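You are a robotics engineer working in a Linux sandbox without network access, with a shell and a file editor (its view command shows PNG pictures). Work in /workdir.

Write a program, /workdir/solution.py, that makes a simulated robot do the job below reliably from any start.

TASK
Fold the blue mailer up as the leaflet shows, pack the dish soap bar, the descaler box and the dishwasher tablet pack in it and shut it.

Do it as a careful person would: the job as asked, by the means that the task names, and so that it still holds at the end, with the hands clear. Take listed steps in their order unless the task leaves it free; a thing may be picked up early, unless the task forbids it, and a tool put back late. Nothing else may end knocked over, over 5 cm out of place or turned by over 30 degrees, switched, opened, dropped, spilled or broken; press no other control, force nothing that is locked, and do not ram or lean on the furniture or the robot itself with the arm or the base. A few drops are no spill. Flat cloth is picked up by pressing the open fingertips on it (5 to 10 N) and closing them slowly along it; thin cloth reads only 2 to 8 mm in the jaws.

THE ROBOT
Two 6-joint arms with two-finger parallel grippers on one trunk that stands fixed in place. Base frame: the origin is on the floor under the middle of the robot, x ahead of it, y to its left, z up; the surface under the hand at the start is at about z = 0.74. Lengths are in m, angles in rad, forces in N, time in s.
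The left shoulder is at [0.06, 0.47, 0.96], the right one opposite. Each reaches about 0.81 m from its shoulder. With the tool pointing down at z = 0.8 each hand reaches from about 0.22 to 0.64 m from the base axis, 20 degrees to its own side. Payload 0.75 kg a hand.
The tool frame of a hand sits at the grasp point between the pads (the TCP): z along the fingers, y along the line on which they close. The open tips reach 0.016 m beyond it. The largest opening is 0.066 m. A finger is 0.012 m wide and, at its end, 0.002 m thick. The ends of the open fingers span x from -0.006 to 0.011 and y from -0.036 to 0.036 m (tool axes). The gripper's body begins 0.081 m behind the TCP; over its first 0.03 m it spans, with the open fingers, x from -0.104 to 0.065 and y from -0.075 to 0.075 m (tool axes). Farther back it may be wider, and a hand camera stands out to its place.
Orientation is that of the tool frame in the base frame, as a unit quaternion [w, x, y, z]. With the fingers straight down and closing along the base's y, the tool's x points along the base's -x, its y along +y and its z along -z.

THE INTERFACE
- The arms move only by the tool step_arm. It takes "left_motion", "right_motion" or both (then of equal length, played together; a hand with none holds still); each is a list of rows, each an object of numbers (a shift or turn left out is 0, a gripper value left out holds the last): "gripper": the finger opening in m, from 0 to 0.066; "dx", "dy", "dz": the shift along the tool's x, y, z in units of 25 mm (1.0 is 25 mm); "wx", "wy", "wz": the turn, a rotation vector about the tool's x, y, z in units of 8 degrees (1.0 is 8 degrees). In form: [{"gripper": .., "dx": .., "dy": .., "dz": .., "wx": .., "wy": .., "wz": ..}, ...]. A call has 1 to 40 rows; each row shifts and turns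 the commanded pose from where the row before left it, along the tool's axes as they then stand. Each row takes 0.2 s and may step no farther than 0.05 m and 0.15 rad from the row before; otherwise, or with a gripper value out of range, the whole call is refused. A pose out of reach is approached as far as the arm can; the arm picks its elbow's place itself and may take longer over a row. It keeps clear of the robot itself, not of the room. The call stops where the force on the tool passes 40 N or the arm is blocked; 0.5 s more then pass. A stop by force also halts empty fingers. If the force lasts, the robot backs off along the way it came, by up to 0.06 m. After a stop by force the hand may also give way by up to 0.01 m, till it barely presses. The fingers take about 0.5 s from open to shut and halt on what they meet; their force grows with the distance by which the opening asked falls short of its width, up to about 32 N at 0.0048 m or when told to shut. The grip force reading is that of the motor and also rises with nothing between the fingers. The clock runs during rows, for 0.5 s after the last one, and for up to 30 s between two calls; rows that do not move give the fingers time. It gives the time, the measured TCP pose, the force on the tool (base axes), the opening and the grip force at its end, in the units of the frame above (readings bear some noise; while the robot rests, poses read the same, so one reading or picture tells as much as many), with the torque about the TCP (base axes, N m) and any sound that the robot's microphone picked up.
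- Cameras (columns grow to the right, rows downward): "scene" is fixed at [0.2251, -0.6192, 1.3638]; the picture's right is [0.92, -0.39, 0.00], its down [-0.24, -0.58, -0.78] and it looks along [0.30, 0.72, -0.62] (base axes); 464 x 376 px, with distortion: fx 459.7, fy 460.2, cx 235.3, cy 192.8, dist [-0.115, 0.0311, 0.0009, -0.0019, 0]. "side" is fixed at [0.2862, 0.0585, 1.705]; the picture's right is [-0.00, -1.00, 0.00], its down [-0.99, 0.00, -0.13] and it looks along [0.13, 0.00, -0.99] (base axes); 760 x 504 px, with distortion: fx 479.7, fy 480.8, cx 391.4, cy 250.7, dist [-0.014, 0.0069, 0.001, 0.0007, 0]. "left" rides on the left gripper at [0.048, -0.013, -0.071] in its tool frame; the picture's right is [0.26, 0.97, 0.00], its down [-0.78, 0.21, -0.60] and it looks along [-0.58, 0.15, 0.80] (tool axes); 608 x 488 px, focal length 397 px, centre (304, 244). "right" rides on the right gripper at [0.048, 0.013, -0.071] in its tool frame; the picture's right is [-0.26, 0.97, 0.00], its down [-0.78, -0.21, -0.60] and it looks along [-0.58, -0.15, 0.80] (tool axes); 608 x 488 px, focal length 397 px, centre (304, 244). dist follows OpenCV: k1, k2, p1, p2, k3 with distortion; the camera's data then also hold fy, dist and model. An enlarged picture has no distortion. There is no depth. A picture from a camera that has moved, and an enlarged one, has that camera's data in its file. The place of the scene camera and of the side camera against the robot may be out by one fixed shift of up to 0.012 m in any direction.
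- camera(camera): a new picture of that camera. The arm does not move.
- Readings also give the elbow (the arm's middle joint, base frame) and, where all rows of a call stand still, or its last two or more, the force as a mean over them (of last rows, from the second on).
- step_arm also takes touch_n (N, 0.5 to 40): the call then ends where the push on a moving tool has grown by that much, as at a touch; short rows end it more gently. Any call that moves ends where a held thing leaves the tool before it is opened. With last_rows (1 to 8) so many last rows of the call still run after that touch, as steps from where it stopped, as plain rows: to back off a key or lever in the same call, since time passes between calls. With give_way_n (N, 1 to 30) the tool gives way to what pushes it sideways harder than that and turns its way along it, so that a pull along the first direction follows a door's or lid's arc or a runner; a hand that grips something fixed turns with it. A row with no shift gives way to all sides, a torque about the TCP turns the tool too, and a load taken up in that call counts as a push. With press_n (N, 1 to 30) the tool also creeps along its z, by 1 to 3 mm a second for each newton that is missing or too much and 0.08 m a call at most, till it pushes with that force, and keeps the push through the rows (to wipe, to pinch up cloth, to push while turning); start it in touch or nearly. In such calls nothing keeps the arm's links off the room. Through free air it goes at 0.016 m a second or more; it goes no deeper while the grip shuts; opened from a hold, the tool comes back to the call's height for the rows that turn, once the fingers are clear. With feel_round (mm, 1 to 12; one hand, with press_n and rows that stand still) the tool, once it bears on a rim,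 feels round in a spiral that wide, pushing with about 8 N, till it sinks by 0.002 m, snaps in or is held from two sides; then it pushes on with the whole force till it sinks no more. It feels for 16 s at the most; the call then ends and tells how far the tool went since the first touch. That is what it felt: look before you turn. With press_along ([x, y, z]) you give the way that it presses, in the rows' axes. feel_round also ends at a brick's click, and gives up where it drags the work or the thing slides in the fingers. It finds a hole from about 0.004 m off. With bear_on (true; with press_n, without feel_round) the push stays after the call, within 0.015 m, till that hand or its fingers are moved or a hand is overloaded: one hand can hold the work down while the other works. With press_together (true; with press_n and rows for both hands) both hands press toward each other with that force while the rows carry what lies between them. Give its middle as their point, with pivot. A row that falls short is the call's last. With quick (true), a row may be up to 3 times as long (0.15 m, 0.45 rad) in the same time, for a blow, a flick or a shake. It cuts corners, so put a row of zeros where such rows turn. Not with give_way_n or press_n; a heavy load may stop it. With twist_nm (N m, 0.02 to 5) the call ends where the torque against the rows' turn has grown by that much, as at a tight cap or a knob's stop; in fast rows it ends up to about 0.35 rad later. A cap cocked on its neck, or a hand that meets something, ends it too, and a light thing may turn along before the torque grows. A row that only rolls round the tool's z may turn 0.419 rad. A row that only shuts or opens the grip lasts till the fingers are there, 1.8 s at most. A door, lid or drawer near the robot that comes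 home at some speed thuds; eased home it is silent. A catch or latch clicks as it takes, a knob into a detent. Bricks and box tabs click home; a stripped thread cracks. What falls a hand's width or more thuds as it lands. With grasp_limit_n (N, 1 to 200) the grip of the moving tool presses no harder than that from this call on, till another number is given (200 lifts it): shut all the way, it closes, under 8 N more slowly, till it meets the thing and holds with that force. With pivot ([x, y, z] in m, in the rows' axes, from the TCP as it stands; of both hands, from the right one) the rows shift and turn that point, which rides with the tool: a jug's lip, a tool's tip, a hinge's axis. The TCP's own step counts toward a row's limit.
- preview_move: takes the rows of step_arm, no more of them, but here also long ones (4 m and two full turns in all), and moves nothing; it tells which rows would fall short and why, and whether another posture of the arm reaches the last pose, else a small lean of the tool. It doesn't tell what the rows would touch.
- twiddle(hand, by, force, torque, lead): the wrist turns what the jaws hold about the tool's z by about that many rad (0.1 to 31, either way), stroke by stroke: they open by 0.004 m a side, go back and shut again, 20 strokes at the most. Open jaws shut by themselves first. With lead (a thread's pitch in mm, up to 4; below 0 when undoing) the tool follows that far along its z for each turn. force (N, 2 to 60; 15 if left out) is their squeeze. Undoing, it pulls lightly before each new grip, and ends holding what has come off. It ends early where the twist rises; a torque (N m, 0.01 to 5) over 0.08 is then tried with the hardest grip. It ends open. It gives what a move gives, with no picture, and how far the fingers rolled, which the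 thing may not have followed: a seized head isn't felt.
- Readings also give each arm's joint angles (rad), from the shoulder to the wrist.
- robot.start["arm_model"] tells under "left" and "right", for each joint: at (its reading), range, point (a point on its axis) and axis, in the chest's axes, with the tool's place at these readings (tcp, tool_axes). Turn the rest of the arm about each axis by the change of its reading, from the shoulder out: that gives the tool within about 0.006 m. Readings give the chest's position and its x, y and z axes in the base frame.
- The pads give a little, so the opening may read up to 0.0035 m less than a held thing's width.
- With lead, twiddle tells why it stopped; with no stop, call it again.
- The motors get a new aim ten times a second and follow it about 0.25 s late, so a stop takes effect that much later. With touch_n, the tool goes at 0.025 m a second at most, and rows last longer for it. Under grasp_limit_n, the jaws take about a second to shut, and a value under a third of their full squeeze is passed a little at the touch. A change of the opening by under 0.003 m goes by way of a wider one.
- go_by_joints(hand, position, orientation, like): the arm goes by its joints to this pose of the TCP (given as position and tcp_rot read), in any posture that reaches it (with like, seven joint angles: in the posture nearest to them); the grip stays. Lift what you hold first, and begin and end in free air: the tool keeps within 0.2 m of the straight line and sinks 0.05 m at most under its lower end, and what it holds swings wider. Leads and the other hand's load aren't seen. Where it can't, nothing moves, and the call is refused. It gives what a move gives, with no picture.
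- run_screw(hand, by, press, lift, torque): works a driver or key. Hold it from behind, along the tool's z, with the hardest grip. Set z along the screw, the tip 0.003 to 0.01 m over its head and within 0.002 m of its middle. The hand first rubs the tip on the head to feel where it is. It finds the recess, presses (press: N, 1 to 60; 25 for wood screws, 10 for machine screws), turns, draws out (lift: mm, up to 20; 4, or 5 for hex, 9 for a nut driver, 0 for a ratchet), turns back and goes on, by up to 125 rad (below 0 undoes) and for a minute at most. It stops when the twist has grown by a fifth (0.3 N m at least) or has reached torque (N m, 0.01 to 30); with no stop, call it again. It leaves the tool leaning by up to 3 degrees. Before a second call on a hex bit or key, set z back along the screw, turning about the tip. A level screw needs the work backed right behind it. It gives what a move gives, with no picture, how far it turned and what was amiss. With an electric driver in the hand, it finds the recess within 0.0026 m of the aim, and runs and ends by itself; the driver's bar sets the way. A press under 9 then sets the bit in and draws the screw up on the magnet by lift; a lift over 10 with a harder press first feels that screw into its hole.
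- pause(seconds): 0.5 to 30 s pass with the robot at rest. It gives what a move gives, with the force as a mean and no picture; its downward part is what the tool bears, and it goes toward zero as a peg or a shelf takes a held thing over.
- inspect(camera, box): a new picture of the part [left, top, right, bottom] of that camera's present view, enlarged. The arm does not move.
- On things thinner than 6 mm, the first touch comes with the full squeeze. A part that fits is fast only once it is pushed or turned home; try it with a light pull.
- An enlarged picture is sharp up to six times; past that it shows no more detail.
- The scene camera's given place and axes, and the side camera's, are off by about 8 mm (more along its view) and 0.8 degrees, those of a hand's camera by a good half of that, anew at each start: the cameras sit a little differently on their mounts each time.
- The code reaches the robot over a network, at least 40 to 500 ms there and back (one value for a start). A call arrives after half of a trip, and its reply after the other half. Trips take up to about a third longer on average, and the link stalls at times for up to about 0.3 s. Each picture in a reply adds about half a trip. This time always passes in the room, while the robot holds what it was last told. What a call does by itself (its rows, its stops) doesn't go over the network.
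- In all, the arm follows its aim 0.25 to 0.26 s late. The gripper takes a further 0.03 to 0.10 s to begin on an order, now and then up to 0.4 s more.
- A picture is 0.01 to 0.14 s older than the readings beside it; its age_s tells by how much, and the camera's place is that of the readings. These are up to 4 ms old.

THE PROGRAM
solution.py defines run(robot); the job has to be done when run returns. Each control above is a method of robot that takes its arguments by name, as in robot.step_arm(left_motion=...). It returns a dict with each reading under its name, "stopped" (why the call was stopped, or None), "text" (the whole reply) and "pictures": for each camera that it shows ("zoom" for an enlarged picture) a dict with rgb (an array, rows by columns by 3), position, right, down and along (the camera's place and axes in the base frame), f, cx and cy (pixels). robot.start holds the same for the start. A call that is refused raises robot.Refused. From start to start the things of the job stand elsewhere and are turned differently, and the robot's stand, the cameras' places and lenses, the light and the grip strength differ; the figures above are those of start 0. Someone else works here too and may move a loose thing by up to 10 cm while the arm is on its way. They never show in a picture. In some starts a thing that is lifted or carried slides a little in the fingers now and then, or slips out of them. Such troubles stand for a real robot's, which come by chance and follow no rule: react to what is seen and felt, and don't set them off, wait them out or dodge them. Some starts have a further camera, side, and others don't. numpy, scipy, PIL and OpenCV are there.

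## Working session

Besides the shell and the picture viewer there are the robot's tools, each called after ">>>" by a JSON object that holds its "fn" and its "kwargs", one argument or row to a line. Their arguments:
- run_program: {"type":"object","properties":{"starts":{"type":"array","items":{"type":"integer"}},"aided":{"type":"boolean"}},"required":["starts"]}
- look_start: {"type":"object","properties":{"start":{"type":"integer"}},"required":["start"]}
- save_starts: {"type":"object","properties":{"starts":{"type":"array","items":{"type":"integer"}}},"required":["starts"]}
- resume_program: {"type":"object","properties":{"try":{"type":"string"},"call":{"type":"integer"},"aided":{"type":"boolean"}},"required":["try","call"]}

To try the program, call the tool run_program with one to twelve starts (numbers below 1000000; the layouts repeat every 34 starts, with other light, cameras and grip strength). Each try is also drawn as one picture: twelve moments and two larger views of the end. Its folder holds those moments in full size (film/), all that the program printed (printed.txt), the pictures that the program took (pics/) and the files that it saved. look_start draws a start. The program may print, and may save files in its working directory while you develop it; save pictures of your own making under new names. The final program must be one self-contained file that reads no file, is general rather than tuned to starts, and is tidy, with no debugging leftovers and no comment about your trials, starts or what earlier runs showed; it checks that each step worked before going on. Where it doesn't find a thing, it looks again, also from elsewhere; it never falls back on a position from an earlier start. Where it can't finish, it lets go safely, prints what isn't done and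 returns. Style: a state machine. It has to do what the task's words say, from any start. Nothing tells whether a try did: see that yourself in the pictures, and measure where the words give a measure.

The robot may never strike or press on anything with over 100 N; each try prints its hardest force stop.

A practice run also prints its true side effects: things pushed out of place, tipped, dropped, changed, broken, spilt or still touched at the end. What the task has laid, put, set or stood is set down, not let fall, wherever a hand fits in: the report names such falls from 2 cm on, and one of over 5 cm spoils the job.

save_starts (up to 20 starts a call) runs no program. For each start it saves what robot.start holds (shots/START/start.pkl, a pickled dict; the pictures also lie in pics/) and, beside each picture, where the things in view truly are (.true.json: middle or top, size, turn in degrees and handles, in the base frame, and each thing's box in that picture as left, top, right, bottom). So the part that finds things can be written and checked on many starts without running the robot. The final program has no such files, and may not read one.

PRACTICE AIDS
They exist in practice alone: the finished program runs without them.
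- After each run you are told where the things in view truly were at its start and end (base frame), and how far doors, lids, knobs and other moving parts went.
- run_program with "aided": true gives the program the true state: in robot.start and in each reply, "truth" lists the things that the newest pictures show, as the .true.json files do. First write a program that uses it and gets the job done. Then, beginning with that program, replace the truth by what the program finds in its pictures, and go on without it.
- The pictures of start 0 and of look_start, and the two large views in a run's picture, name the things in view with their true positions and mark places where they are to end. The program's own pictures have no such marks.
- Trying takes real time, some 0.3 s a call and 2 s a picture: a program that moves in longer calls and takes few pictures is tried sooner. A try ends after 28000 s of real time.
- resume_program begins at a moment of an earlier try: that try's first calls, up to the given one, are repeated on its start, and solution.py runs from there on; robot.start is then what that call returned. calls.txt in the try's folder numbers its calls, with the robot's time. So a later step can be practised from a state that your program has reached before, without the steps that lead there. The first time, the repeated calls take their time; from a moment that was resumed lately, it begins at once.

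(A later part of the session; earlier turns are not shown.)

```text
truly, at the start (base frame, m): blue mailer middle [0.325, -0.175, 0.741], turned -78.0 degrees; dish soap bar middle [0.507, 0.131, 0.749], turned 107.0 degrees; blue mailer inside top [0.329, -0.174, 0.743], turned -78.0 degrees; descaler box middle [0.299, 0.141, 0.748], turned -66.0 degrees; dishwasher tablet pack middle [0.519, -0.321, 0.748], turned -84.0 degrees; blue mailer right outer wall middle [0.349, -0.287, 0.741], turned to -0.0 degrees (shut 90.0, open 0.0); blue mailer right wall top middle [0.356, -0.321, 0.741], turned to -0.0 degrees (shut 90.0, open 0.0); blue mailer right back ear middle [0.419, -0.256, 0.741], turned to 0.0 degrees (shut 90.0, open 0.0); blue mailer right front ear middle [0.272, -0.288, 0.741], turned to -0.0 degrees (shut 90.0, open 0.0); blue mailer right inner wall middle [0.363, -0.354, 0.741], turned to -0.0 degrees (shut 90.0, open 0.0); blue mailer back wall middle [0.401, -0.159, 0.741], turned to -0.0 degrees (shut 90.0, open 0.0); blue mailer front wall middle [0.25, -0.191, 0.741], turned to 0.0 degrees (shut 90.0, open 0.0); blue mailer right lid wing middle [0.493, -0.236, 0.741], turned to 0.0 degrees (shut 90.0, open 0.0); blue mailer lid middle [0.474, -0.143, 0.741], turned to -0.0 degrees (shut 90.0, open 0.0); blue mailer left back ear middle [0.378, -0.062, 0.741], turned to 0.0 degrees (shut 90.0, open 0.0); blue mailer left outer wall middle [0.301, -0.062, 0.741], turned to -0.0 degrees (shut 90.0, open 0.0)
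truly, at the end (base frame, m): blue mailer middle [0.35, -0.068, 0.741], turned -100.0 degrees; dish soap bar middle [0.352, -0.067, 0.769], turned 170.0 degrees; blue mailer inside top [0.354, -0.069, 0.743], turned -100.0 degrees; descaler box middle [0.364, -0.037, 0.751], turned 166.0 degrees; dishwasher tablet pack middle [0.349, -0.092, 0.751], turned -10.0 degrees; vent tube middle [0.372, 0.275, 0.8], turned -90.0 degrees; vent tube middle [0.442, 0.275, 0.8], turned -90.0 degrees; vent tube middle [0.512, 0.275, 0.8], turned -90.0 degrees; bottle teat middle [0.352, 0.365, 0.758], turned -90.0 degrees; bottle teat middle [0.437, 0.365, 0.758], turned -90.0 degrees; blue mailer right wall top middle [0.336, -0.147, 0.805], turned to 84.0 degrees (shut 90.0, open 0.0); pink teat cover middle [0.312, 0.49, 0.759], turned -90.0 degrees; blue mailer right outer wall middle [0.336, -0.15, 0.773], turned to 89.6 degrees (shut 90.0, open 0.0); bottle teat middle [0.522, 0.365, 0.758], turned -90.0 degrees; blue mailer right inner wall middle [0.337, -0.143, 0.775], turned to 95.3 degrees (shut 90.0, open 0.0); blue mailer right lid wing middle [0.34, -0.136, 0.78], turned to 98.8 degrees (shut 90.0, open 0.0)
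truly, parts that move: blue mailer right outer wall turns from 90 (shut) to 0 (open) degrees: -0 at the start, -0.1 to 90.4 on the way, 89.6 at the end; blue mailer right wall top turns from 90 (shut) to 0 (open) degrees: -0 at the start, -0 to 92.9 on the way, 84 at the end; blue mailer right back ear turns from 90 (shut) to 0 (open) degrees: 0 at the start, -44.2 to 142.1 on the way, 89.4 at the end; blue mailer right front ear turns from 90 (shut) to 0 (open) degrees: -0 at the start, -47.4 to 143.5 on the way, 89.3 at the end; blue mailer right inner wall turns from 90 (shut) to 0 (open) degrees: -0 at the start, -0 to 111.9 on the way, 95.3 at the end; blue mailer back wall turns from 90 (shut) to 0 (open) degrees: -0 at the start, -0.1 to 153.8 on the way, 91.2 at the end; blue mailer front wall turns from 90 (shut) to 0 (open) degrees: 0 at the start, 0 to 154.5 on the way, 84.6 at the end; blue mailer right lid wing turns from 90 (shut) to 0 (open) degrees: 0 at the start, 0 to 172 on the way, 98.8 at the end
pack the descaler box: the descaler box has been moved
FAILED pack the descaler box 670
calls 888 time 1268.7 MB 325

start 242: the program ran to its end; ended at 1240 s after 771 calls; force stops 0; side effects: none; picture: runs/086_start242/film.png
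truly, at the start (base frame, m): blue mailer middle [0.358, -0.042, 0.741], turned -81.0 degrees; dish soap bar middle [0.439, 0.187, 0.749], turned 149.0 degrees; blue mailer inside top [0.362, -0.042, 0.743], turned -81.0 degrees; descaler box middle [0.568, 0.2, 0.748], turned -156.0 degrees; dishwasher tablet pack middle [0.53, -0.267, 0.748], turned -20.0 degrees; blue mailer left inner wall middle [0.329, 0.139, 0.741], turned to -0.0 degrees (shut 90.0, open 0.0); blue mailer left wall top middle [0.334, 0.106, 0.741], turned to -0.0 degrees (shut 90.0, open 0.0); blue mailer left outer wall middle [0.34, 0.071, 0.741], turned to -0.0 degrees (shut 90.0, open 0.0); vent tube middle [0.372, 0.375, 0.8], turned -90.0 degrees; blue mailer left front ear middle [0.268, 0.044, 0.741], turned to -0.0 degrees (shut 90.0, open 0.0); blue mailer left back ear middle [0.417, 0.068, 0.741], turned to 0.0 degrees (shut 90.0, open 0.0); vent tube middle [0.442, 0.375, 0.8], turned -90.0 degrees; blue mailer right front ear middle [0.299, -0.153, 0.741], turned to -0.0 degrees (shut 90.0, open 0.0); blue mailer front wall middle [0.282, -0.055, 0.741], turned to 0.0 degrees (shut 90.0, open 0.0); blue mailer right outer wall middle [0.376, -0.156, 0.741], turned to -0.0 degrees (shut 90.0, open 0.0); blue mailer left lid wing middle [0.493, 0.075, 0.741], turned to 0.0 degrees (shut 90.0, open 0.0)
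truly, at the end (base frame, m): blue mailer middle [0.363, -0.036, 0.741], turned -90.0 degrees; dish soap bar middle [0.366, -0.034, 0.769], turned 1.0 degrees; blue mailer inside top [0.367, -0.036, 0.743], turned -90.0 degrees; descaler box middle [0.369, -0.004, 0.751], turned -179.0 degrees; dishwasher tablet pack middle [0.367, -0.057, 0.751], turned 0.0 degrees; vent tube middle [0.372, 0.375, 0.8], turned -90.0 degrees; vent tube middle [0.442, 0.375, 0.8], turned -90.0 degrees; vent tube middle [0.512, 0.375, 0.8], turned -90.0 degrees; bottle teat middle [0.352, 0.465, 0.758], turned -90.0 degrees; blue mailer right wall top middle [0.364, -0.116, 0.805], turned to 85.5 degrees (shut 90.0, open 0.0); bottle teat middle [0.437, 0.465, 0.758], turned -90.0 degrees; blue mailer right outer wall middle [0.364, -0.119, 0.773], turned to 89.6 degrees (shut 90.0, open 0.0); blue mailer right inner wall middle [0.364, -0.112, 0.774], turned to 93.8 degrees (shut 90.0, open 0.0); blue mailer right front ear middle [0.335, -0.116, 0.773], turned to 89.3 degrees (shut 90.0, open 0.0); blue mailer right back ear middle [0.389, -0.115, 0.771], turned to 89.4 degrees (shut 90.0, open 0.0); blue mailer right lid wing middle [0.366, -0.104, 0.78], turned to 99.0 degrees (shut 90.0, open 0.0)
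truly, parts that move: blue mailer left inner wall turns from 90 (shut) to 0 (open) degrees: -0 at the start, -0 to 107.9 on the way, 84.4 at the end; blue mailer left wall top turns from 90 (shut) to 0 (open) degrees: -0 at the start, -0 to 99.3 on the way, 94.9 at the end; blue mailer left outer wall turns from 90 (shut) to 0 (open) degrees: -0 at the start, -0.2 to 90.3 on the way, 89.6 at the end; blue mailer left front ear turns from 90 (shut) to 0 (open) degrees: -0 at the start, -55.5 to 138.9 on the way, 89.3 at the end; blue mailer left back ear turns from 90 (shut) to 0 (open) degrees: 0 at the start, -46.2 to 150.8 on the way, 89.4 at the end; blue mailer right front ear turns from 90 (shut) to 0 (open) degrees: -0 at the start, -55.5 to 141.8 on the way, 89.3 at the end; blue mailer front wall turns from 90 (shut) to 0 (open) degrees: 0 at the start, 0 to 157.1 on the way, 84.6 at the end; blue mailer right outer wall turns from 90 (shut) to 0 (open) degrees: -0 at the start, -0.1 to 90.4 on the way, 89.6 at the end
calls 771 time 1240.4 MB 325

start 243: the program ran to its end; ended at 1284 s after 825 calls; force stops 0; side effects: none; picture: runs/086_start243/film.png
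truly, at the start (base frame, m): blue mailer middle [0.447, -0.142, 0.741], turned -125.0 degrees; dish soap bar middle [0.365, 0.192, 0.749], turned -116.0 degrees; blue mailer inside top [0.451, -0.145, 0.743], turned -125.0 degrees; descaler box middle [0.616, 0.089, 0.748], turned -18.0 degrees; dishwasher tablet pack middle [0.476, -0.381, 0.748], turned -14.0 degrees; blue mailer left front ear middle [0.443, -0.018, 0.741], turned to -0.0 degrees (shut 90.0, open 0.0); blue mailer front wall middle [0.385, -0.098, 0.741], turned to 0.0 degrees (shut 90.0, open 0.0); blue mailer right wall top middle [0.361, -0.265, 0.741], turned to -0.0 degrees (shut 90.0, open 0.0); blue mailer right outer wall middle [0.381, -0.236, 0.741], turned to -0.0 degrees (shut 90.0, open 0.0); blue mailer right inner wall middle [0.342, -0.293, 0.741], turned to -0.0 degrees (shut 90.0, open 0.0); blue mailer right front ear middle [0.328, -0.181, 0.741], turned to -0.0 degrees (shut 90.0, open 0.0); blue mailer left outer wall middle [0.514, -0.048, 0.741], turned to -0.0 degrees (shut 90.0, open 0.0); blue mailer left wall top middle [0.534, -0.02, 0.741], turned to -0.0 degrees (shut 90.0, open 0.0); blue mailer right back ear middle [0.452, -0.267, 0.741], turned to 0.0 degrees (shut 90.0, open 0.0); blue mailer left inner wall middle [0.553, 0.008, 0.741], turned to -0.0 degrees (shut 90.0, open 0.0); blue mailer back wall middle [0.511, -0.187, 0.741], turned to -0.0 degrees (shut 90.0, open 0.0)
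truly, at the end (base frame, m): blue mailer middle [0.379, -0.058, 0.741], turned -90.0 degrees; dish soap bar middle [0.38, -0.056, 0.769], turned 179.0 degrees; blue mailer inside top [0.383, -0.058, 0.743], turned -90.0 degrees; descaler box middle [0.387, -0.019, 0.751], turned -4.0 degrees; dishwasher tablet pack middle [0.38, -0.081, 0.751], turned 0.0 degrees; vent tube middle [0.472, 0.325, 0.8], turned -90.0 degrees; vent tube middle [0.542, 0.325, 0.8], turned -90.0 degrees; blue mailer right wall top middle [0.379, -0.139, 0.805], turned to 81.7 degrees (shut 90.0, open 0.0); bottle teat middle [0.452, 0.415, 0.758], turned -90.0 degrees; blue mailer right outer wall middle [0.379, -0.142, 0.773], turned to 89.6 degrees (shut 90.0, open 0.0); vent tube middle [0.612, 0.325, 0.8], turned -90.0 degrees; blue mailer right front ear middle [0.351, -0.139, 0.773], turned to 89.3 degrees (shut 90.0, open 0.0); blue mailer right inner wall middle [0.379, -0.135, 0.775], turned to 97.6 degrees (shut 90.0, open 0.0); blue mailer right lid wing middle [0.382, -0.127, 0.78], turned to 98.9 degrees (shut 90.0, open 0.0); blue mailer right back ear middle [0.405, -0.139, 0.771], turned to 89.4 degrees (shut 90.0, open 0.0); bottle teat middle [0.537, 0.415, 0.758], turned -90.0 degrees
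truly, parts that move: blue mailer left front ear turns from 90 (shut) to 0 (open) degrees: -0 at the start, -47.2 to 139.1 on the way, 89.3 at the end; blue mailer front wall turns from 90 (shut) to 0 (open) degrees: 0 at the start, -0.1 to 154.4 on the way, 85.6 at the end; blue mailer right wall top turns from 90 (shut) to 0 (open) degrees: -0 at the start, -0.4 to 98.8 on the way, 81.7 at the end; blue mailer right outer wall turns from 90 (shut) to 0 (open) degrees: -0 at the start, -0.1 to 90.4 on the way, 89.6 at the end; blue mailer right inner wall turns from 90 (shut) to 0 (open) degrees: -0 at the start, -0 to 108.8 on the way, 97.6 at the end; blue mailer right front ear turns from 90 (shut) to 0 (open) degrees: -0 at the start, -47.2 to 136.6 on the way, 89.3 at the end; blue mailer left outer wall turns from 90 (shut) to 0 (open) degrees: -0 at the start, -0.2 to 90.4 on the way, 89.6 at the end; blue mailer left wall top turns from 90 (shut) to 0 (open) degrees: -0 at the start, -0 to 98.9 on the way, 81.3 at the end
calls 825 time 1283.9 MB 325

start 244: the program ran to its end; ended at 1055 s after 721 calls; force stops 0; side effects: none; picture: runs/086_start244/film.png
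truly, at the start (base frame, m): blue mailer middle [0.365, -0.029, 0.741], turned -127.0 degrees; dish soap bar middle [0.316, 0.228, 0.749], turned 21.0 degrees; blue mailer inside top [0.368, -0.032, 0.743], turned -127.0 degrees; descaler box middle [0.515, 0.229, 0.748], turned -91.0 degrees; dishwasher tablet pack middle [0.52, -0.316, 0.748], turned -39.0 degrees; blue mailer right outer wall middle [0.296, -0.121, 0.741], turned to -0.0 degrees (shut 90.0, open 0.0); blue mailer right wall top middle [0.275, -0.149, 0.741], turned to -0.0 degrees (shut 90.0, open 0.0); blue mailer right back ear middle [0.365, -0.154, 0.741], turned to 0.0 degrees (shut 90.0, open 0.0); blue mailer right inner wall middle [0.254, -0.176, 0.741], turned to -0.0 degrees (shut 90.0, open 0.0); blue mailer left front ear middle [0.365, 0.096, 0.741], turned to -0.0 degrees (shut 90.0, open 0.0); blue mailer right front ear middle [0.245, -0.063, 0.741], turned to -0.0 degrees (shut 90.0, open 0.0); blue mailer right lid wing middle [0.429, -0.196, 0.741], turned to 0.0 degrees (shut 90.0, open 0.0); blue mailer back wall middle [0.427, -0.076, 0.741], turned to -0.0 degrees (shut 90.0, open 0.0); blue mailer front wall middle [0.304, 0.017, 0.741], turned to 0.0 degrees (shut 90.0, open 0.0); blue mailer left outer wall middle [0.434, 0.063, 0.741], turned to -0.0 degrees (shut 90.0, open 0.0); blue mailer left wall top middle [0.455, 0.091, 0.741], turned to -0.0 degrees (shut 90.0, open 0.0)
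truly, at the end (base frame, m): blue mailer middle [0.371, -0.018, 0.741], turned -89.0 degrees; dish soap bar middle [0.371, -0.017, 0.769], turned -179.0 degrees; blue mailer inside top [0.375, -0.018, 0.743], turned -89.0 degrees; descaler box middle [0.374, 0.012, 0.751], turned 180.0 degrees; dishwasher tablet pack middle [0.373, -0.044, 0.751], turned 3.0 degrees; vent tube middle [0.422, 0.375, 0.8], turned -90.0 degrees; vent tube middle [0.492, 0.375, 0.8], turned -90.0 degrees; vent tube middle [0.562, 0.375, 0.8], turned -90.0 degrees; bottle teat middle [0.402, 0.465, 0.758], turned -90.0 degrees; blue mailer right wall top middle [0.373, -0.098, 0.805], turned to 86.2 degrees (shut 90.0, open 0.0); bottle teat middle [0.487, 0.465, 0.758], turned -90.0 degrees; blue mailer right outer wall middle [0.373, -0.101, 0.773], turned to 89.6 degrees (shut 90.0, open 0.0); blue mailer right front ear middle [0.344, -0.098, 0.773], turned to 89.3 degrees (shut 90.0, open 0.0); blue mailer right inner wall middle [0.373, -0.094, 0.774], turned to 93.2 degrees (shut 90.0, open 0.0); blue mailer right back ear middle [0.398, -0.097, 0.771], turned to 89.4 degrees (shut 90.0, open 0.0); blue mailer right lid wing middle [0.375, -0.086, 0.78], turned to 99.0 degrees (shut 90.0, open 0.0)
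truly, parts that move: blue mailer right outer wall turns from 90 (shut) to 0 (open) degrees: -0 at the start, -0.1 to 90.4 on the way, 89.6 at the end; blue mailer right wall top turns from 90 (shut) to 0 (open) degrees: -0 at the start, -0 to 98.3 on the way, 86.2 at the end; blue mailer right back ear turns from 90 (shut) to 0 (open) degrees: 0 at the start, -43 to 143.4 on the way, 89.4 at the end; blue mailer right inner wall turns from 90 (shut) to 0 (open) degrees: -0 at the start, -0 to 111.3 on the way, 93.2 at the end; blue mailer left front ear turns from 90 (shut) to 0 (open) degrees: -0 at the start, -47.1 to 139 on the way, 89.3 at the end; blue mailer right front ear turns from 90 (shut) to 0 (open) degrees: -0 at the start, -47.1 to 138.8 on the way, 89.3 at the end; blue mailer right lid wing turns from 90 (shut) to 0 (open) degrees: 0 at the start, 0 to 172 on the way, 99 at the end; blue mailer back wall turns from 90 (shut) to 0 (open) degrees: -0 at the start, -0 to 153.4 on the way, 91.2 at the end
calls 721 time 1054.7 MB 327

start 246: the program ran to its end; ended at 1241 s after 810 calls; force stops 0; side effects: none; picture: runs/086_start246/film.png
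truly, at the start (base frame, m): blue mailer middle [0.353, -0.085, 0.741], turned -95.0 degrees; dish soap bar middle [0.407, 0.223, 0.749], turned 66.0 degrees; blue mailer inside top [0.357, -0.085, 0.743], turned -95.0 degrees; descaler box middle [0.475, 0.098, 0.748], turned -68.0 degrees; dishwasher tablet pack middle [0.486, -0.31, 0.748], turned -120.0 degrees; blue mailer right wall top middle [0.339, -0.234, 0.741], turned to -0.0 degrees (shut 90.0, open 0.0); blue mailer right outer wall middle [0.342, -0.199, 0.741], turned to -0.0 degrees (shut 90.0, open 0.0); blue mailer right inner wall middle [0.336, -0.268, 0.741], turned to -0.0 degrees (shut 90.0, open 0.0); blue mailer right back ear middle [0.419, -0.191, 0.741], turned to 0.0 degrees (shut 90.0, open 0.0); blue mailer left front ear middle [0.286, 0.021, 0.741], turned to -0.0 degrees (shut 90.0, open 0.0); blue mailer left wall top middle [0.366, 0.065, 0.741], turned to -0.0 degrees (shut 90.0, open 0.0); blue mailer right front ear middle [0.269, -0.177, 0.741], turned to -0.0 degrees (shut 90.0, open 0.0); blue mailer left inner wall middle [0.369, 0.098, 0.741], turned to -0.0 degrees (shut 90.0, open 0.0); blue mailer left outer wall middle [0.363, 0.03, 0.741], turned to -0.0 degrees (shut 90.0, open 0.0); blue mailer right lid wing middle [0.495, -0.193, 0.741], turned to 0.0 degrees (shut 90.0, open 0.0); blue mailer back wall middle [0.429, -0.092, 0.741], turned to -0.0 degrees (shut 90.0, open 0.0)
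truly, at the end (base frame, m): blue mailer middle [0.368, -0.055, 0.741], turned -89.0 degrees; dish soap bar middle [0.368, -0.055, 0.769], turned 0.0 degrees; blue mailer inside top [0.372, -0.055, 0.743], turned -89.0 degrees; descaler box middle [0.369, -0.023, 0.751], turned -1.0 degrees; dishwasher tablet pack middle [0.373, -0.079, 0.751], turned -180.0 degrees; vent tube middle [0.422, 0.325, 0.8], turned -90.0 degrees; vent tube middle [0.492, 0.325, 0.8], turned -90.0 degrees; vent tube middle [0.562, 0.325, 0.8], turned -90.0 degrees; bottle teat middle [0.402, 0.415, 0.758], turned -90.0 degrees; blue mailer right wall top middle [0.369, -0.135, 0.805], turned to 81.3 degrees (shut 90.0, open 0.0); bottle teat middle [0.487, 0.415, 0.758], turned -90.0 degrees; blue mailer right outer wall middle [0.369, -0.139, 0.773], turned to 89.6 degrees (shut 90.0, open 0.0); blue mailer right inner wall middle [0.369, -0.132, 0.775], turned to 97.9 degrees (shut 90.0, open 0.0); blue mailer right front ear middle [0.34, -0.136, 0.773], turned to 89.3 degrees (shut 90.0, open 0.0); blue mailer right lid wing middle [0.371, -0.124, 0.78], turned to 98.9 degrees (shut 90.0, open 0.0); blue mailer right back ear middle [0.394, -0.135, 0.771], turned to 89.4 degrees (shut 90.0, open 0.0)
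truly, parts that move: blue mailer right wall top turns from 90 (shut) to 0 (open) degrees: -0 at the start, -0 to 95.5 on the way, 81.3 at the end; blue mailer right outer wall turns from 90 (shut) to 0 (open) degrees: -0 at the start, -0.1 to 90.3 on the way, 89.6 at the end; blue mailer right inner wall turns from 90 (shut) to 0 (open) degrees: -0 at the start, -0 to 110.4 on the way, 97.9 at the end; blue mailer right back ear turns from 90 (shut) to 0 (open) degrees: 0 at the start, -39.7 to 142 on the way, 89.4 at the end; blue mailer left front ear turns from 90 (shut) to 0 (open) degrees: -0 at the start, -37.4 to 140.8 on the way, 89.3 at the end; blue mailer left wall top turns from 90 (shut) to 0 (open) degrees: -0 at the start, -0 to 95.9 on the way, 81.7 at the end; blue mailer right front ear turns from 90 (shut) to 0 (open) degrees: -0 at the start, -37.6 to 139.3 on the way, 89.3 at the end; blue mailer left inner wall turns from 90 (shut) to 0 (open) degrees: -0 at the start, -0 to 111.2 on the way, 97.6 at the end
calls 810 time 1240.7 MB 324

start 247: the program ran to its end; ended at 1675 s after 887 calls; force stops 0; side effects: none; picture: runs/086_start247/film.png
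truly, at the start (base frame, m): blue mailer middle [0.381, -0.039, 0.741], turned -126.0 degrees; dish soap bar middle [0.548, 0.212, 0.749], turned 44.0 degrees; blue mailer inside top [0.385, -0.041, 0.743], turned -126.0 degrees; descaler box middle [0.318, 0.267, 0.748], turned -27.0 degrees; dishwasher tablet pack middle [0.563, -0.317, 0.748], turned 29.0 degrees; blue mailer right back ear middle [0.384, -0.164, 0.741], turned to 0.0 degrees (shut 90.0, open 0.0); blue mailer right lid wing middle [0.449, -0.204, 0.741], turned to 0.0 degrees (shut 90.0, open 0.0); blue mailer right outer wall middle [0.314, -0.133, 0.741], turned to -0.0 degrees (shut 90.0, open 0.0); blue mailer right wall top middle [0.294, -0.161, 0.741], turned to -0.0 degrees (shut 90.0, open 0.0); blue mailer right inner wall middle [0.274, -0.188, 0.741], turned to -0.0 degrees (shut 90.0, open 0.0); blue mailer back wall middle [0.444, -0.084, 0.741], turned to -0.0 degrees (shut 90.0, open 0.0); blue mailer lid middle [0.505, -0.128, 0.741], turned to -0.0 degrees (shut 90.0, open 0.0); blue mailer right front ear middle [0.262, -0.076, 0.741], turned to -0.0 degrees (shut 90.0, open 0.0); blue mailer tuck flap middle [0.563, -0.17, 0.741], turned to -0.0 degrees (shut 90.0, open 0.0); blue mailer left front ear middle [0.378, 0.086, 0.741], turned to -0.0 degrees (shut 90.0, open 0.0); vent tube middle [0.422, 0.325, 0.8], turned -90.0 degrees
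truly, at the end (base frame, m): blue mailer middle [0.361, -0.051, 0.741], turned -90.0 degrees; dish soap bar middle [0.361, -0.049, 0.769], turned 1.0 degrees; blue mailer inside top [0.365, -0.051, 0.743], turned -90.0 degrees; descaler box middle [0.367, -0.015, 0.751], turned 175.0 degrees; dishwasher tablet pack middle [0.363, -0.075, 0.751], turned 0.0 degrees; vent tube middle [0.422, 0.325, 0.8], turned -90.0 degrees; vent tube middle [0.492, 0.325, 0.8], turned -90.0 degrees; vent tube middle [0.562, 0.325, 0.8], turned -90.0 degrees; bottle teat middle [0.402, 0.415, 0.758], turned -90.0 degrees; blue mailer right wall top middle [0.361, -0.132, 0.805], turned to 82.2 degrees (shut 90.0, open 0.0); bottle teat middle [0.487, 0.415, 0.758], turned -90.0 degrees; blue mailer right outer wall middle [0.361, -0.135, 0.773], turned to 89.6 degrees (shut 90.0, open 0.0); blue mailer right inner wall middle [0.361, -0.128, 0.775], turned to 97.1 degrees (shut 90.0, open 0.0); blue mailer right front ear middle [0.333, -0.132, 0.773], turned to 89.3 degrees (shut 90.0, open 0.0); blue mailer right back ear middle [0.386, -0.131, 0.771], turned to 89.4 degrees (shut 90.0, open 0.0); blue mailer right lid wing middle [0.363, -0.12, 0.78], turned to 99.6 degrees (shut 90.0, open 0.0)
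truly, parts that move: blue mailer right back ear turns from 90 (shut) to 0 (open) degrees: 0 at the start, -48.4 to 142.1 on the way, 89.4 at the end; blue mailer right lid wing turns from 90 (shut) to 0 (open) degrees: 0 at the start, 0 to 172 on the way, 99.6 at the end; blue mailer right outer wall turns from 90 (shut) to 0 (open) degrees: -0 at the start, -0.1 to 90.4 on the way, 89.6 at the end; blue mailer right wall top turns from 90 (shut) to 0 (open) degrees: -0 at the start, -0 to 99.3 on the way, 82.2 at the end; blue mailer right inner wall turns from 90 (shut) to 0 (open) degrees: -0 at the start, -0 to 110.1 on the way, 97.1 at the end; blue mailer back wall turns from 90 (shut) to 0 (open) degrees: -0 at the start, -0 to 154.9 on the way, 91.2 at the end; blue mailer lid turns from 90 (shut) to 0 (open) degrees: -0 at the start, -0.1 to 91.8 on the way, 91.6 at the end; blue mailer right front ear turns from 90 (shut) to 0 (open) degrees: -0 at the start, -44.9 to 139.6 on the way, 89.3 at the end
calibrate: stopped in row 9 (left hand): the arm was blocked; the commanded pose is now the measured one
FAILED calibrate 140
FAILED shut the lid 843
calls 887 time 1674.5 MB 323

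start 248: the program ran to its end; ended at 1172 s after 798 calls; force stops 0; side effects: none; picture: runs/086_start248/film.png
truly, at the start (base frame, m): blue mailer middle [0.258, 0.016, 0.741], turned -100.0 degrees; dish soap bar middle [0.347, 0.318, 0.749], turned -43.0 degrees; blue mailer inside top [0.262, 0.016, 0.743], turned -100.0 degrees; descaler box middle [0.487, 0.207, 0.748], turned -115.0 degrees; dishwasher tablet pack middle [0.5, -0.214, 0.748], turned -12.0 degrees; blue mailer right back ear middle [0.315, -0.095, 0.741], turned to 0.0 degrees (shut 90.0, open 0.0); blue mailer right lid wing middle [0.391, -0.104, 0.741], turned to 0.0 degrees (shut 90.0, open 0.0); blue mailer back wall middle [0.334, 0.003, 0.741], turned to -0.0 degrees (shut 90.0, open 0.0); blue mailer lid middle [0.408, -0.011, 0.741], turned to -0.0 degrees (shut 90.0, open 0.0); blue mailer left inner wall middle [0.291, 0.197, 0.741], turned to -0.0 degrees (shut 90.0, open 0.0); blue mailer right outer wall middle [0.238, -0.097, 0.741], turned to -0.0 degrees (shut 90.0, open 0.0); blue mailer left wall top middle [0.285, 0.164, 0.741], turned to -0.0 degrees (shut 90.0, open 0.0); blue mailer right wall top middle [0.232, -0.131, 0.741], turned to -0.0 degrees (shut 90.0, open 0.0); blue mailer tuck flap middle [0.479, -0.023, 0.741], turned to -0.0 degrees (shut 90.0, open 0.0); blue mailer left back ear middle [0.35, 0.101, 0.741], turned to 0.0 degrees (shut 90.0, open 0.0); vent tube middle [0.392, 0.425, 0.8], turned -90.0 degrees
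truly, at the end (base frame, m): blue mailer middle [0.371, -0.015, 0.741], turned -88.0 degrees; dish soap bar middle [0.372, -0.015, 0.769], turned -178.0 degrees; blue mailer inside top [0.375, -0.015, 0.743], turned -88.0 degrees; descaler box middle [0.375, 0.023, 0.751], turned 175.0 degrees; dishwasher tablet pack middle [0.374, -0.039, 0.751], turned 1.0 degrees; vent tube middle [0.392, 0.425, 0.8], turned -90.0 degrees; vent tube middle [0.322, 0.425, 0.8], turned -90.0 degrees; vent tube middle [0.462, 0.425, 0.8], turned -90.0 degrees; blue mailer right wall top middle [0.373, -0.095, 0.805], turned to 83.9 degrees (shut 90.0, open 0.0); bottle teat middle [0.387, 0.515, 0.758], turned -90.0 degrees; bottle teat middle [0.302, 0.515, 0.758], turned -90.0 degrees; blue mailer right outer wall middle [0.374, -0.099, 0.773], turned to 89.6 degrees (shut 90.0, open 0.0); bottle teat middle [0.472, 0.515, 0.758], turned -90.0 degrees; blue mailer right front ear middle [0.346, -0.096, 0.772], turned to 89.3 degrees (shut 90.0, open 0.0); blue mailer right inner wall middle [0.373, -0.092, 0.775], turned to 95.4 degrees (shut 90.0, open 0.0); blue mailer right back ear middle [0.399, -0.095, 0.771], turned to 89.4 degrees (shut 90.0, open 0.0)
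truly, parts that move: blue mailer right back ear turns from 90 (shut) to 0 (open) degrees: 0 at the start, -43.3 to 140.8 on the way, 89.4 at the end; blue mailer right lid wing turns from 90 (shut) to 0 (open) degrees: 0 at the start, -0.1 to 172 on the way, 98.8 at the end; blue mailer back wall turns from 90 (shut) to 0 (open) degrees: -0 at the start, -0 to 153.4 on the way, 91.2 at the end; blue mailer lid turns from 90 (shut) to 0 (open) degrees: -0 at the start, -0.8 to 91.8 on the way, 91.6 at the end; blue mailer left inner wall turns from 90 (shut) to 0 (open) degrees: -0 at the start, -0 to 109.7 on the way, 92.6 at the end; blue mailer right outer wall turns from 90 (shut) to 0 (open) degrees: -0 at the start, -0.1 to 90.4 on the way, 89.6 at the end; blue mailer left wall top turns from 90 (shut) to 0 (open) degrees: -0 at the start, -0 to 98.1 on the way, 86.7 at the end; blue mailer right wall top turns from 90 (shut) to 0 (open) degrees: -0 at the start, -0 to 98 on the way, 83.9 at the end
calls 798 time 1171.6 MB 323

start 249: the program ran to its end; ended at 153 s after 104 calls; force stops 0; side effects: none; picture: runs/086_start249/film.png
truly, at the start (base frame, m): blue mailer middle [0.354, -0.131, 0.741], turned -105.0 degrees; dish soap bar middle [0.408, 0.202, 0.749], turned -9.0 degrees; blue mailer inside top [0.358, -0.132, 0.743], turned -105.0 degrees; descaler box middle [0.59, 0.037, 0.748], turned 111.0 degrees; dishwasher tablet pack middle [0.507, -0.372, 0.748], turned 18.0 degrees; blue mailer right lid wing middle [0.476, -0.261, 0.741], turned to 0.0 degrees (shut 90.0, open 0.0); blue mailer right back ear middle [0.401, -0.246, 0.741], turned to 0.0 degrees (shut 90.0, open 0.0); blue mailer right inner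 wall middle [0.306, -0.308, 0.741], turned to -0.0 degrees (shut 90.0, open 0.0); blue mailer right wall top middle [0.315, -0.275, 0.741], turned to -0.0 degrees (shut 90.0, open 0.0); blue mailer left inner wall middle [0.401, 0.047, 0.741], turned to -0.0 degrees (shut 90.0, open 0.0); blue mailer left wall top middle [0.393, 0.014, 0.741], turned to -0.0 degrees (shut 90.0, open 0.0); blue mailer right outer wall middle [0.324, -0.242, 0.741], turned to -0.0 degrees (shut 90.0, open 0.0); blue mailer left front ear middle [0.307, -0.015, 0.741], turned to -0.0 degrees (shut 90.0, open 0.0); blue mailer left outer wall middle [0.384, -0.02, 0.741], turned to -0.0 degrees (shut 90.0, open 0.0); blue mailer lid middle [0.501, -0.17, 0.741], turned to -0.0 degrees (shut 90.0, open 0.0); blue mailer back wall middle [0.428, -0.151, 0.741], turned to -0.0 degrees (shut 90.0, open 0.0)
truly, at the end (base frame, m): blue mailer middle [0.354, -0.131, 0.741], turned -105.0 degrees; dish soap bar middle [0.408, 0.202, 0.749], turned -9.0 degrees; blue mailer inside top [0.358, -0.132, 0.743], turned -105.0 degrees; descaler box middle [0.611, -0.046, 0.748], turned 111.0 degrees; dishwasher tablet pack middle [0.507, -0.372, 0.748], turned 18.0 degrees; vent tube middle [0.422, 0.325, 0.8], turned -90.0 degrees; vent tube middle [0.492, 0.325, 0.8], turned -90.0 degrees; vent tube middle [0.562, 0.325, 0.8], turned -90.0 degrees; bottle teat middle [0.402, 0.415, 0.758], turned -90.0 degrees; blue mailer right inner wall middle [0.306, -0.308, 0.741], turned to -0.0 degrees (shut 90.0, open 0.0); blue mailer right wall top middle [0.315, -0.275, 0.741], turned to -0.0 degrees (shut 90.0, open 0.0); blue mailer right back ear middle [0.401, -0.246, 0.741], turned to 0.0 degrees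 (shut 90.0, open 0.0); blue mailer right outer wall middle [0.324, -0.242, 0.741], turned to -0.0 degrees (shut 90.0, open 0.0); bottle teat middle [0.487, 0.415, 0.758], turned -90.0 degrees; blue mailer right lid wing middle [0.476, -0.261, 0.741], turned to 0.0 degrees (shut 90.0, open 0.0); blue mailer right front ear middle [0.255, -0.207, 0.741], turned to -0.0 degrees (shut 90.0, open 0.0)
truly, parts that move: blue mailer right lid wing turns from 90 (shut) to 0 (open) degrees: 0 at the start, 0 to 0 on the way, 0 at the end; blue mailer right back ear turns from 90 (shut) to 0 (open) degrees: 0 at the start, 0 to 0 on the way, 0 at the end; blue mailer right inner wall turns from 90 (shut) to 0 (open) degrees: -0 at the start, -0 to -0 on the way, -0 at the end; blue mailer right wall top turns from 90 (shut) to 0 (open) degrees: -0 at the start, -0 to -0 on the way, -0 at the end; blue mailer left inner wall turns from 90 (shut) to 0 (open) degrees: -0 at the start, -0 to -0 on the way, -0 at the end; blue mailer left wall top turns from 90 (shut) to 0 (open) degrees: -0 at the start, -0 to -0 on the way, -0 at the end; blue mailer right outer wall turns from 90 (shut) to 0 (open) degrees: -0 at the start, -0 to -0 on the way, -0 at the end; blue mailer left front ear turns from 90 (shut) to 0 (open) degrees: -0 at the start, -0 to -0 on the way, -0 at the end
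lay the blank straight: the descaler box cannot be reached
FAILED lay the blank straight 56
lay the blank straight: the descaler box cannot be reached
FAILED lay the blank straight 70
lay the blank straight: the descaler box cannot be reached
FAILED lay the blank straight 84
lay the blank straight: the descaler box cannot be reached
FAILED lay the blank straight 98
Not done: lay the blank straight, calibrate, lift the front wall, lift the back wall, stand the back wall up, stand the front wall up, fold the right ears in, raise the right wall, lock the right wall, fold the left ears in, raise the left wall, lock the left wall, set the box down, pack the descaler box, pack the tablet pack, pack the soap bar, fold the left wing, fold the right wing, fold the tuck flap, shut the lid
calls 104 time 153.1 MB 323

start 250: the program ran to its end; ended at 1397 s after 799 calls; force stops 0; side effects: none; picture: runs/086_start250/film.png
truly, at the start (base frame, m): blue mailer middle [0.27, -0.037, 0.741], turned -90.0 degrees; dish soap bar middle [0.407, 0.174, 0.749], turned 123.0 degrees; blue mailer inside top [0.274, -0.037, 0.743], turned -90.0 degrees; descaler box middle [0.278, 0.285, 0.748], turned 27.0 degrees; dishwasher tablet pack middle [0.544, -0.233, 0.748], turned -39.0 degrees; vent tube middle [0.372, 0.325, 0.8], turned -90.0 degrees; vent tube middle [0.442, 0.325, 0.8], turned -90.0 degrees; vent tube middle [0.512, 0.325, 0.8], turned -90.0 degrees; blue mailer right back ear middle [0.345, -0.137, 0.741], turned to 0.0 degrees (shut 90.0, open 0.0); blue mailer left inner wall middle [0.272, 0.147, 0.741], turned to -0.0 degrees (shut 90.0, open 0.0); blue mailer right outer wall middle [0.269, -0.152, 0.741], turned to -0.0 degrees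 (shut 90.0, open 0.0); blue mailer right wall top middle [0.269, -0.187, 0.741], turned to -0.0 degrees (shut 90.0, open 0.0); blue mailer left wall top middle [0.272, 0.113, 0.741], turned to -0.0 degrees (shut 90.0, open 0.0); blue mailer right inner wall middle [0.269, -0.221, 0.741], turned to -0.0 degrees (shut 90.0, open 0.0); blue mailer right lid wing middle [0.421, -0.133, 0.741], turned to 0.0 degrees (shut 90.0, open 0.0); blue mailer left back ear middle [0.347, 0.062, 0.741], turned to 0.0 degrees (shut 90.0, open 0.0)
truly, at the end (base frame, m): blue mailer middle [0.377, -0.05, 0.741], turned -89.0 degrees; dish soap bar middle [0.376, -0.048, 0.769], turned 0.0 degrees; blue mailer inside top [0.381, -0.05, 0.743], turned -89.0 degrees; descaler box middle [0.375, -0.018, 0.751], turned -1.0 degrees; dishwasher tablet pack middle [0.38, -0.075, 0.751], turned 1.0 degrees; vent tube middle [0.372, 0.325, 0.8], turned -90.0 degrees; vent tube middle [0.442, 0.325, 0.8], turned -90.0 degrees; vent tube middle [0.512, 0.325, 0.8], turned -90.0 degrees; bottle teat middle [0.352, 0.415, 0.758], turned -90.0 degrees; bottle teat middle [0.437, 0.415, 0.758], turned -90.0 degrees; blue mailer right wall top middle [0.379, -0.13, 0.805], turned to 84.1 degrees (shut 90.0, open 0.0); blue mailer right outer wall middle [0.379, -0.133, 0.773], turned to 89.6 degrees (shut 90.0, open 0.0); bottle teat middle [0.522, 0.415, 0.758], turned -90.0 degrees; blue mailer right front ear middle [0.351, -0.13, 0.773], turned to 89.3 degrees (shut 90.0, open 0.0); blue mailer right inner wall middle [0.378, -0.126, 0.775], turned to 95.2 degrees (shut 90.0, open 0.0); blue mailer right lid wing middle [0.38, -0.118, 0.78], turned to 99.3 degrees (shut 90.0, open 0.0)
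truly, parts that move: blue mailer right back ear turns from 90 (shut) to 0 (open) degrees: 0 at the start, -45.3 to 141 on the way, 89.4 at the end; blue mailer left inner wall turns from 90 (shut) to 0 (open) degrees: -0 at the start, -0 to 110.7 on the way, 98 at the end; blue mailer right outer wall turns from 90 (shut) to 0 (open) degrees: -0 at the start, -0.1 to 90.4 on the way, 89.6 at the end; blue mailer right wall top turns from 90 (shut) to 0 (open) degrees: -0 at the start, -0 to 99.2 on the way, 84.1 at the end; blue mailer left wall top turns from 90 (shut) to 0 (open) degrees: -0 at the start, -0 to 99.4 on the way, 81.3 at the end; blue mailer right inner wall turns from 90 (shut) to 0 (open) degrees: -0 at the start, -0 to 111.7 on the way, 95.2 at the end; blue mailer right lid wing turns from 90 (shut) to 0 (open) degrees: 0 at the start, 0 to 172 on the way, 99.3 at the end; blue mailer left back ear turns from 90 (shut) to 0 (open) degrees: 0 at the start, -45.2 to 153.1 on the way, 89.4 at the end
calls 799 time 1396.9 MB 323
```

```bash
cd /workdir; cut -c1-200 runs/086_start249/states.txt; echo; cut -c1-200 runs/086_start247/states.txt | sed -n '1,6p;22,30p'; awk '$1>=125 && $1<=140' runs/086_start247/moves.txt | cut -c1-260; echo; tail -6 runs/086_start239/states.txt | cut -c1-200
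```

```text
survey table #0   cal [3, 6, 1, 1] 352 -129 -15 true 354 -131 -15
ok
lay blank straight #30      FAILED 354 -131 -15  
lay blank straight #56      FAILED 354 -131 -15  
lay blank straight #70      FAILED 354 -131 -15  
lay blank straight #84      FAILED 354 -131 -15  

survey table #0   cal [3, 5, 1, 1] 383 -38 -36 true 381 -39 -36
ok
lay blank straight #30 [near yellow 0.92][slide 0 0 0 0 0 0 0.91][drag 6 0 -10 slid 26][drag -1 -1 -1 slid 15]     ok 373 -42 -1  
calibrate #111    STOP 125 calibrate:1833 stopped in row 9 (left hand): the arm was blocked; the commanded pose 
     FAILED 373 -42 -1  
calibrate #140   cal [9, 14, 2, 2] 377 -43 -1 true 373 -42 -1
fold left wing #734      ok 364 -46 4  ba88 lfe89 lo90 lt81 lw100 rbe89 ri98 ro90 rt81
fold right wing #768      ok 363 -45 4  ba88 lbe89 li98 lo90 lt81 lw100 rfe89 ri98 ro90 rt81 rw100
fold tuck flap #804      ok 364 -45 2  lbe89 li98 lo90 lt81 lw100 rbe89 rfe89 ri98 ro90 rt81 rw100 tu45
shut lid #815      FAILED 364 -45 2  ba88 fr88 lbe89 lfe89 li98 lo90 lt81 lw100 rt81 rw100 tu45
shut lid #843      ok 361 -51 0  ba91 fr85 li92 rbe89 rfe89 ri97 ro90 rt82 rw100 tu88
125 222s calibrate:1833 | L 6 173 137 e 1 -0 9 r0.8 F -2 1 -0 g66 | R -79 -124 157 e -0 0 -0 r0.2 F 1 0 -1 g66 | stopped in row 9 (left hand): the arm was blocked; the commanded pose is now the measured one
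126 223s recover:1638 | L 6 172 136 e -0 -0 -1 r0.2 F -3 2 0 g66 | R -79 -124 157 e 0 0 -0 r0.2 F 1 -0 0 g66 | 
127 225s recover:1638 | L 8 183 204 e 3 -2 -1 r0.2 F 0 0 -2 g66 | R -79 -124 157 e -0 -0 -0 r0.2 F 1 1 0 g66 | 
128 226s recover:1638 | L 9 183 204 e 3 -2 -0 r0.2 F 0 -0 -2 g66 | R -79 -124 157 e -0 -0 -0 r0.2 F 1 1 -0 g66 | 
129 228s recover:1638 | L 9 183 205 e 4 -2 0 r0.1 F 0 0 -2 g66 | R -81 -140 223 e -2 -1 -1 r0.6 F -1 -1 -1 g66 | 
130 230s recover:1642 | L 9 183 205 e 4 -2 1 r0.3 F 1 -1 -2 g66 | R -3 -287 253 e -0 -0 -2 r0.6 F -4 -0 -1 g66 | 
131 232s recover:1642 | L 9 183 205 e 4 -2 1 r0.3 F 0 -0 -1 g66 | R -2 -287 254 e 1 -1 0 r0.6 F -3 -1 -1 g66 | 
132 236s recover:1642 | L -13 366 252 e 2 -1 -2 r0.5 F 2 -1 0 g66 | R -1 -287 255 e 2 -1 0 r0.5 F -1 -1 -2 g66 | 
133 237s recover:1642 | L -16 368 255 e -0 1 1 r0.5 F 1 -1 1 g66 | R -1 -287 255 e 2 -1 1 r0.5 F -1 -0 -0 g66 | 
134 240s recover:1646 | L -16 369 255 e -1 1 1 r0.5 F 2 -1 1 g66 | R -9 -170 141 e -0 -0 -1 r0.6 F 3 1 1 g66 | 
136 244s recover:1646 | L -16 369 256 e -1 2 1 r0.5 F 2 -2 1 g66 | R -81 -124 159 e -1 2 1 r0.2 F 3 2 0 g66 | 

pack tablet pack #642 [near white 0.88][slide 0 0 0 0 0 0 0.80][in white 0.76]     ok 376 -25 2  ba87 fr88 lt80 rbe89 rfe89 ri97 ro90 rt82
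pack soap bar #672 [near yellow 0.89][slide 0 0 0 0 0 0 0.93][in yellow 0.50]     ok 374 -26 3  ba87 fr88 lfe89 li99 lt80 rfe89 ri97 rt82
fold left wing #701      ok 372 -29 4  ba87 lfe89 lo90 lt80 lw100 li4 rbe89 ri97 ro90 rt82
fold right wing #735      ok 371 -27 3  ba87 lbe89 li99 lo90 lt80 lw100 li4 rfe89 ro90 rt82 rw100
fold tuck flap #771      ok 371 -26 3  lbe89 lfe89 li99 lo90 lt80 lw100 rbe89 rfe89 ri97 ro90 rt82 rw100 tu45
shut lid #782      ok 372 -28 3  ba91 fr78 li92 rbe89 rfe89 ri97 ro90 rt83 rw99 tu88
```

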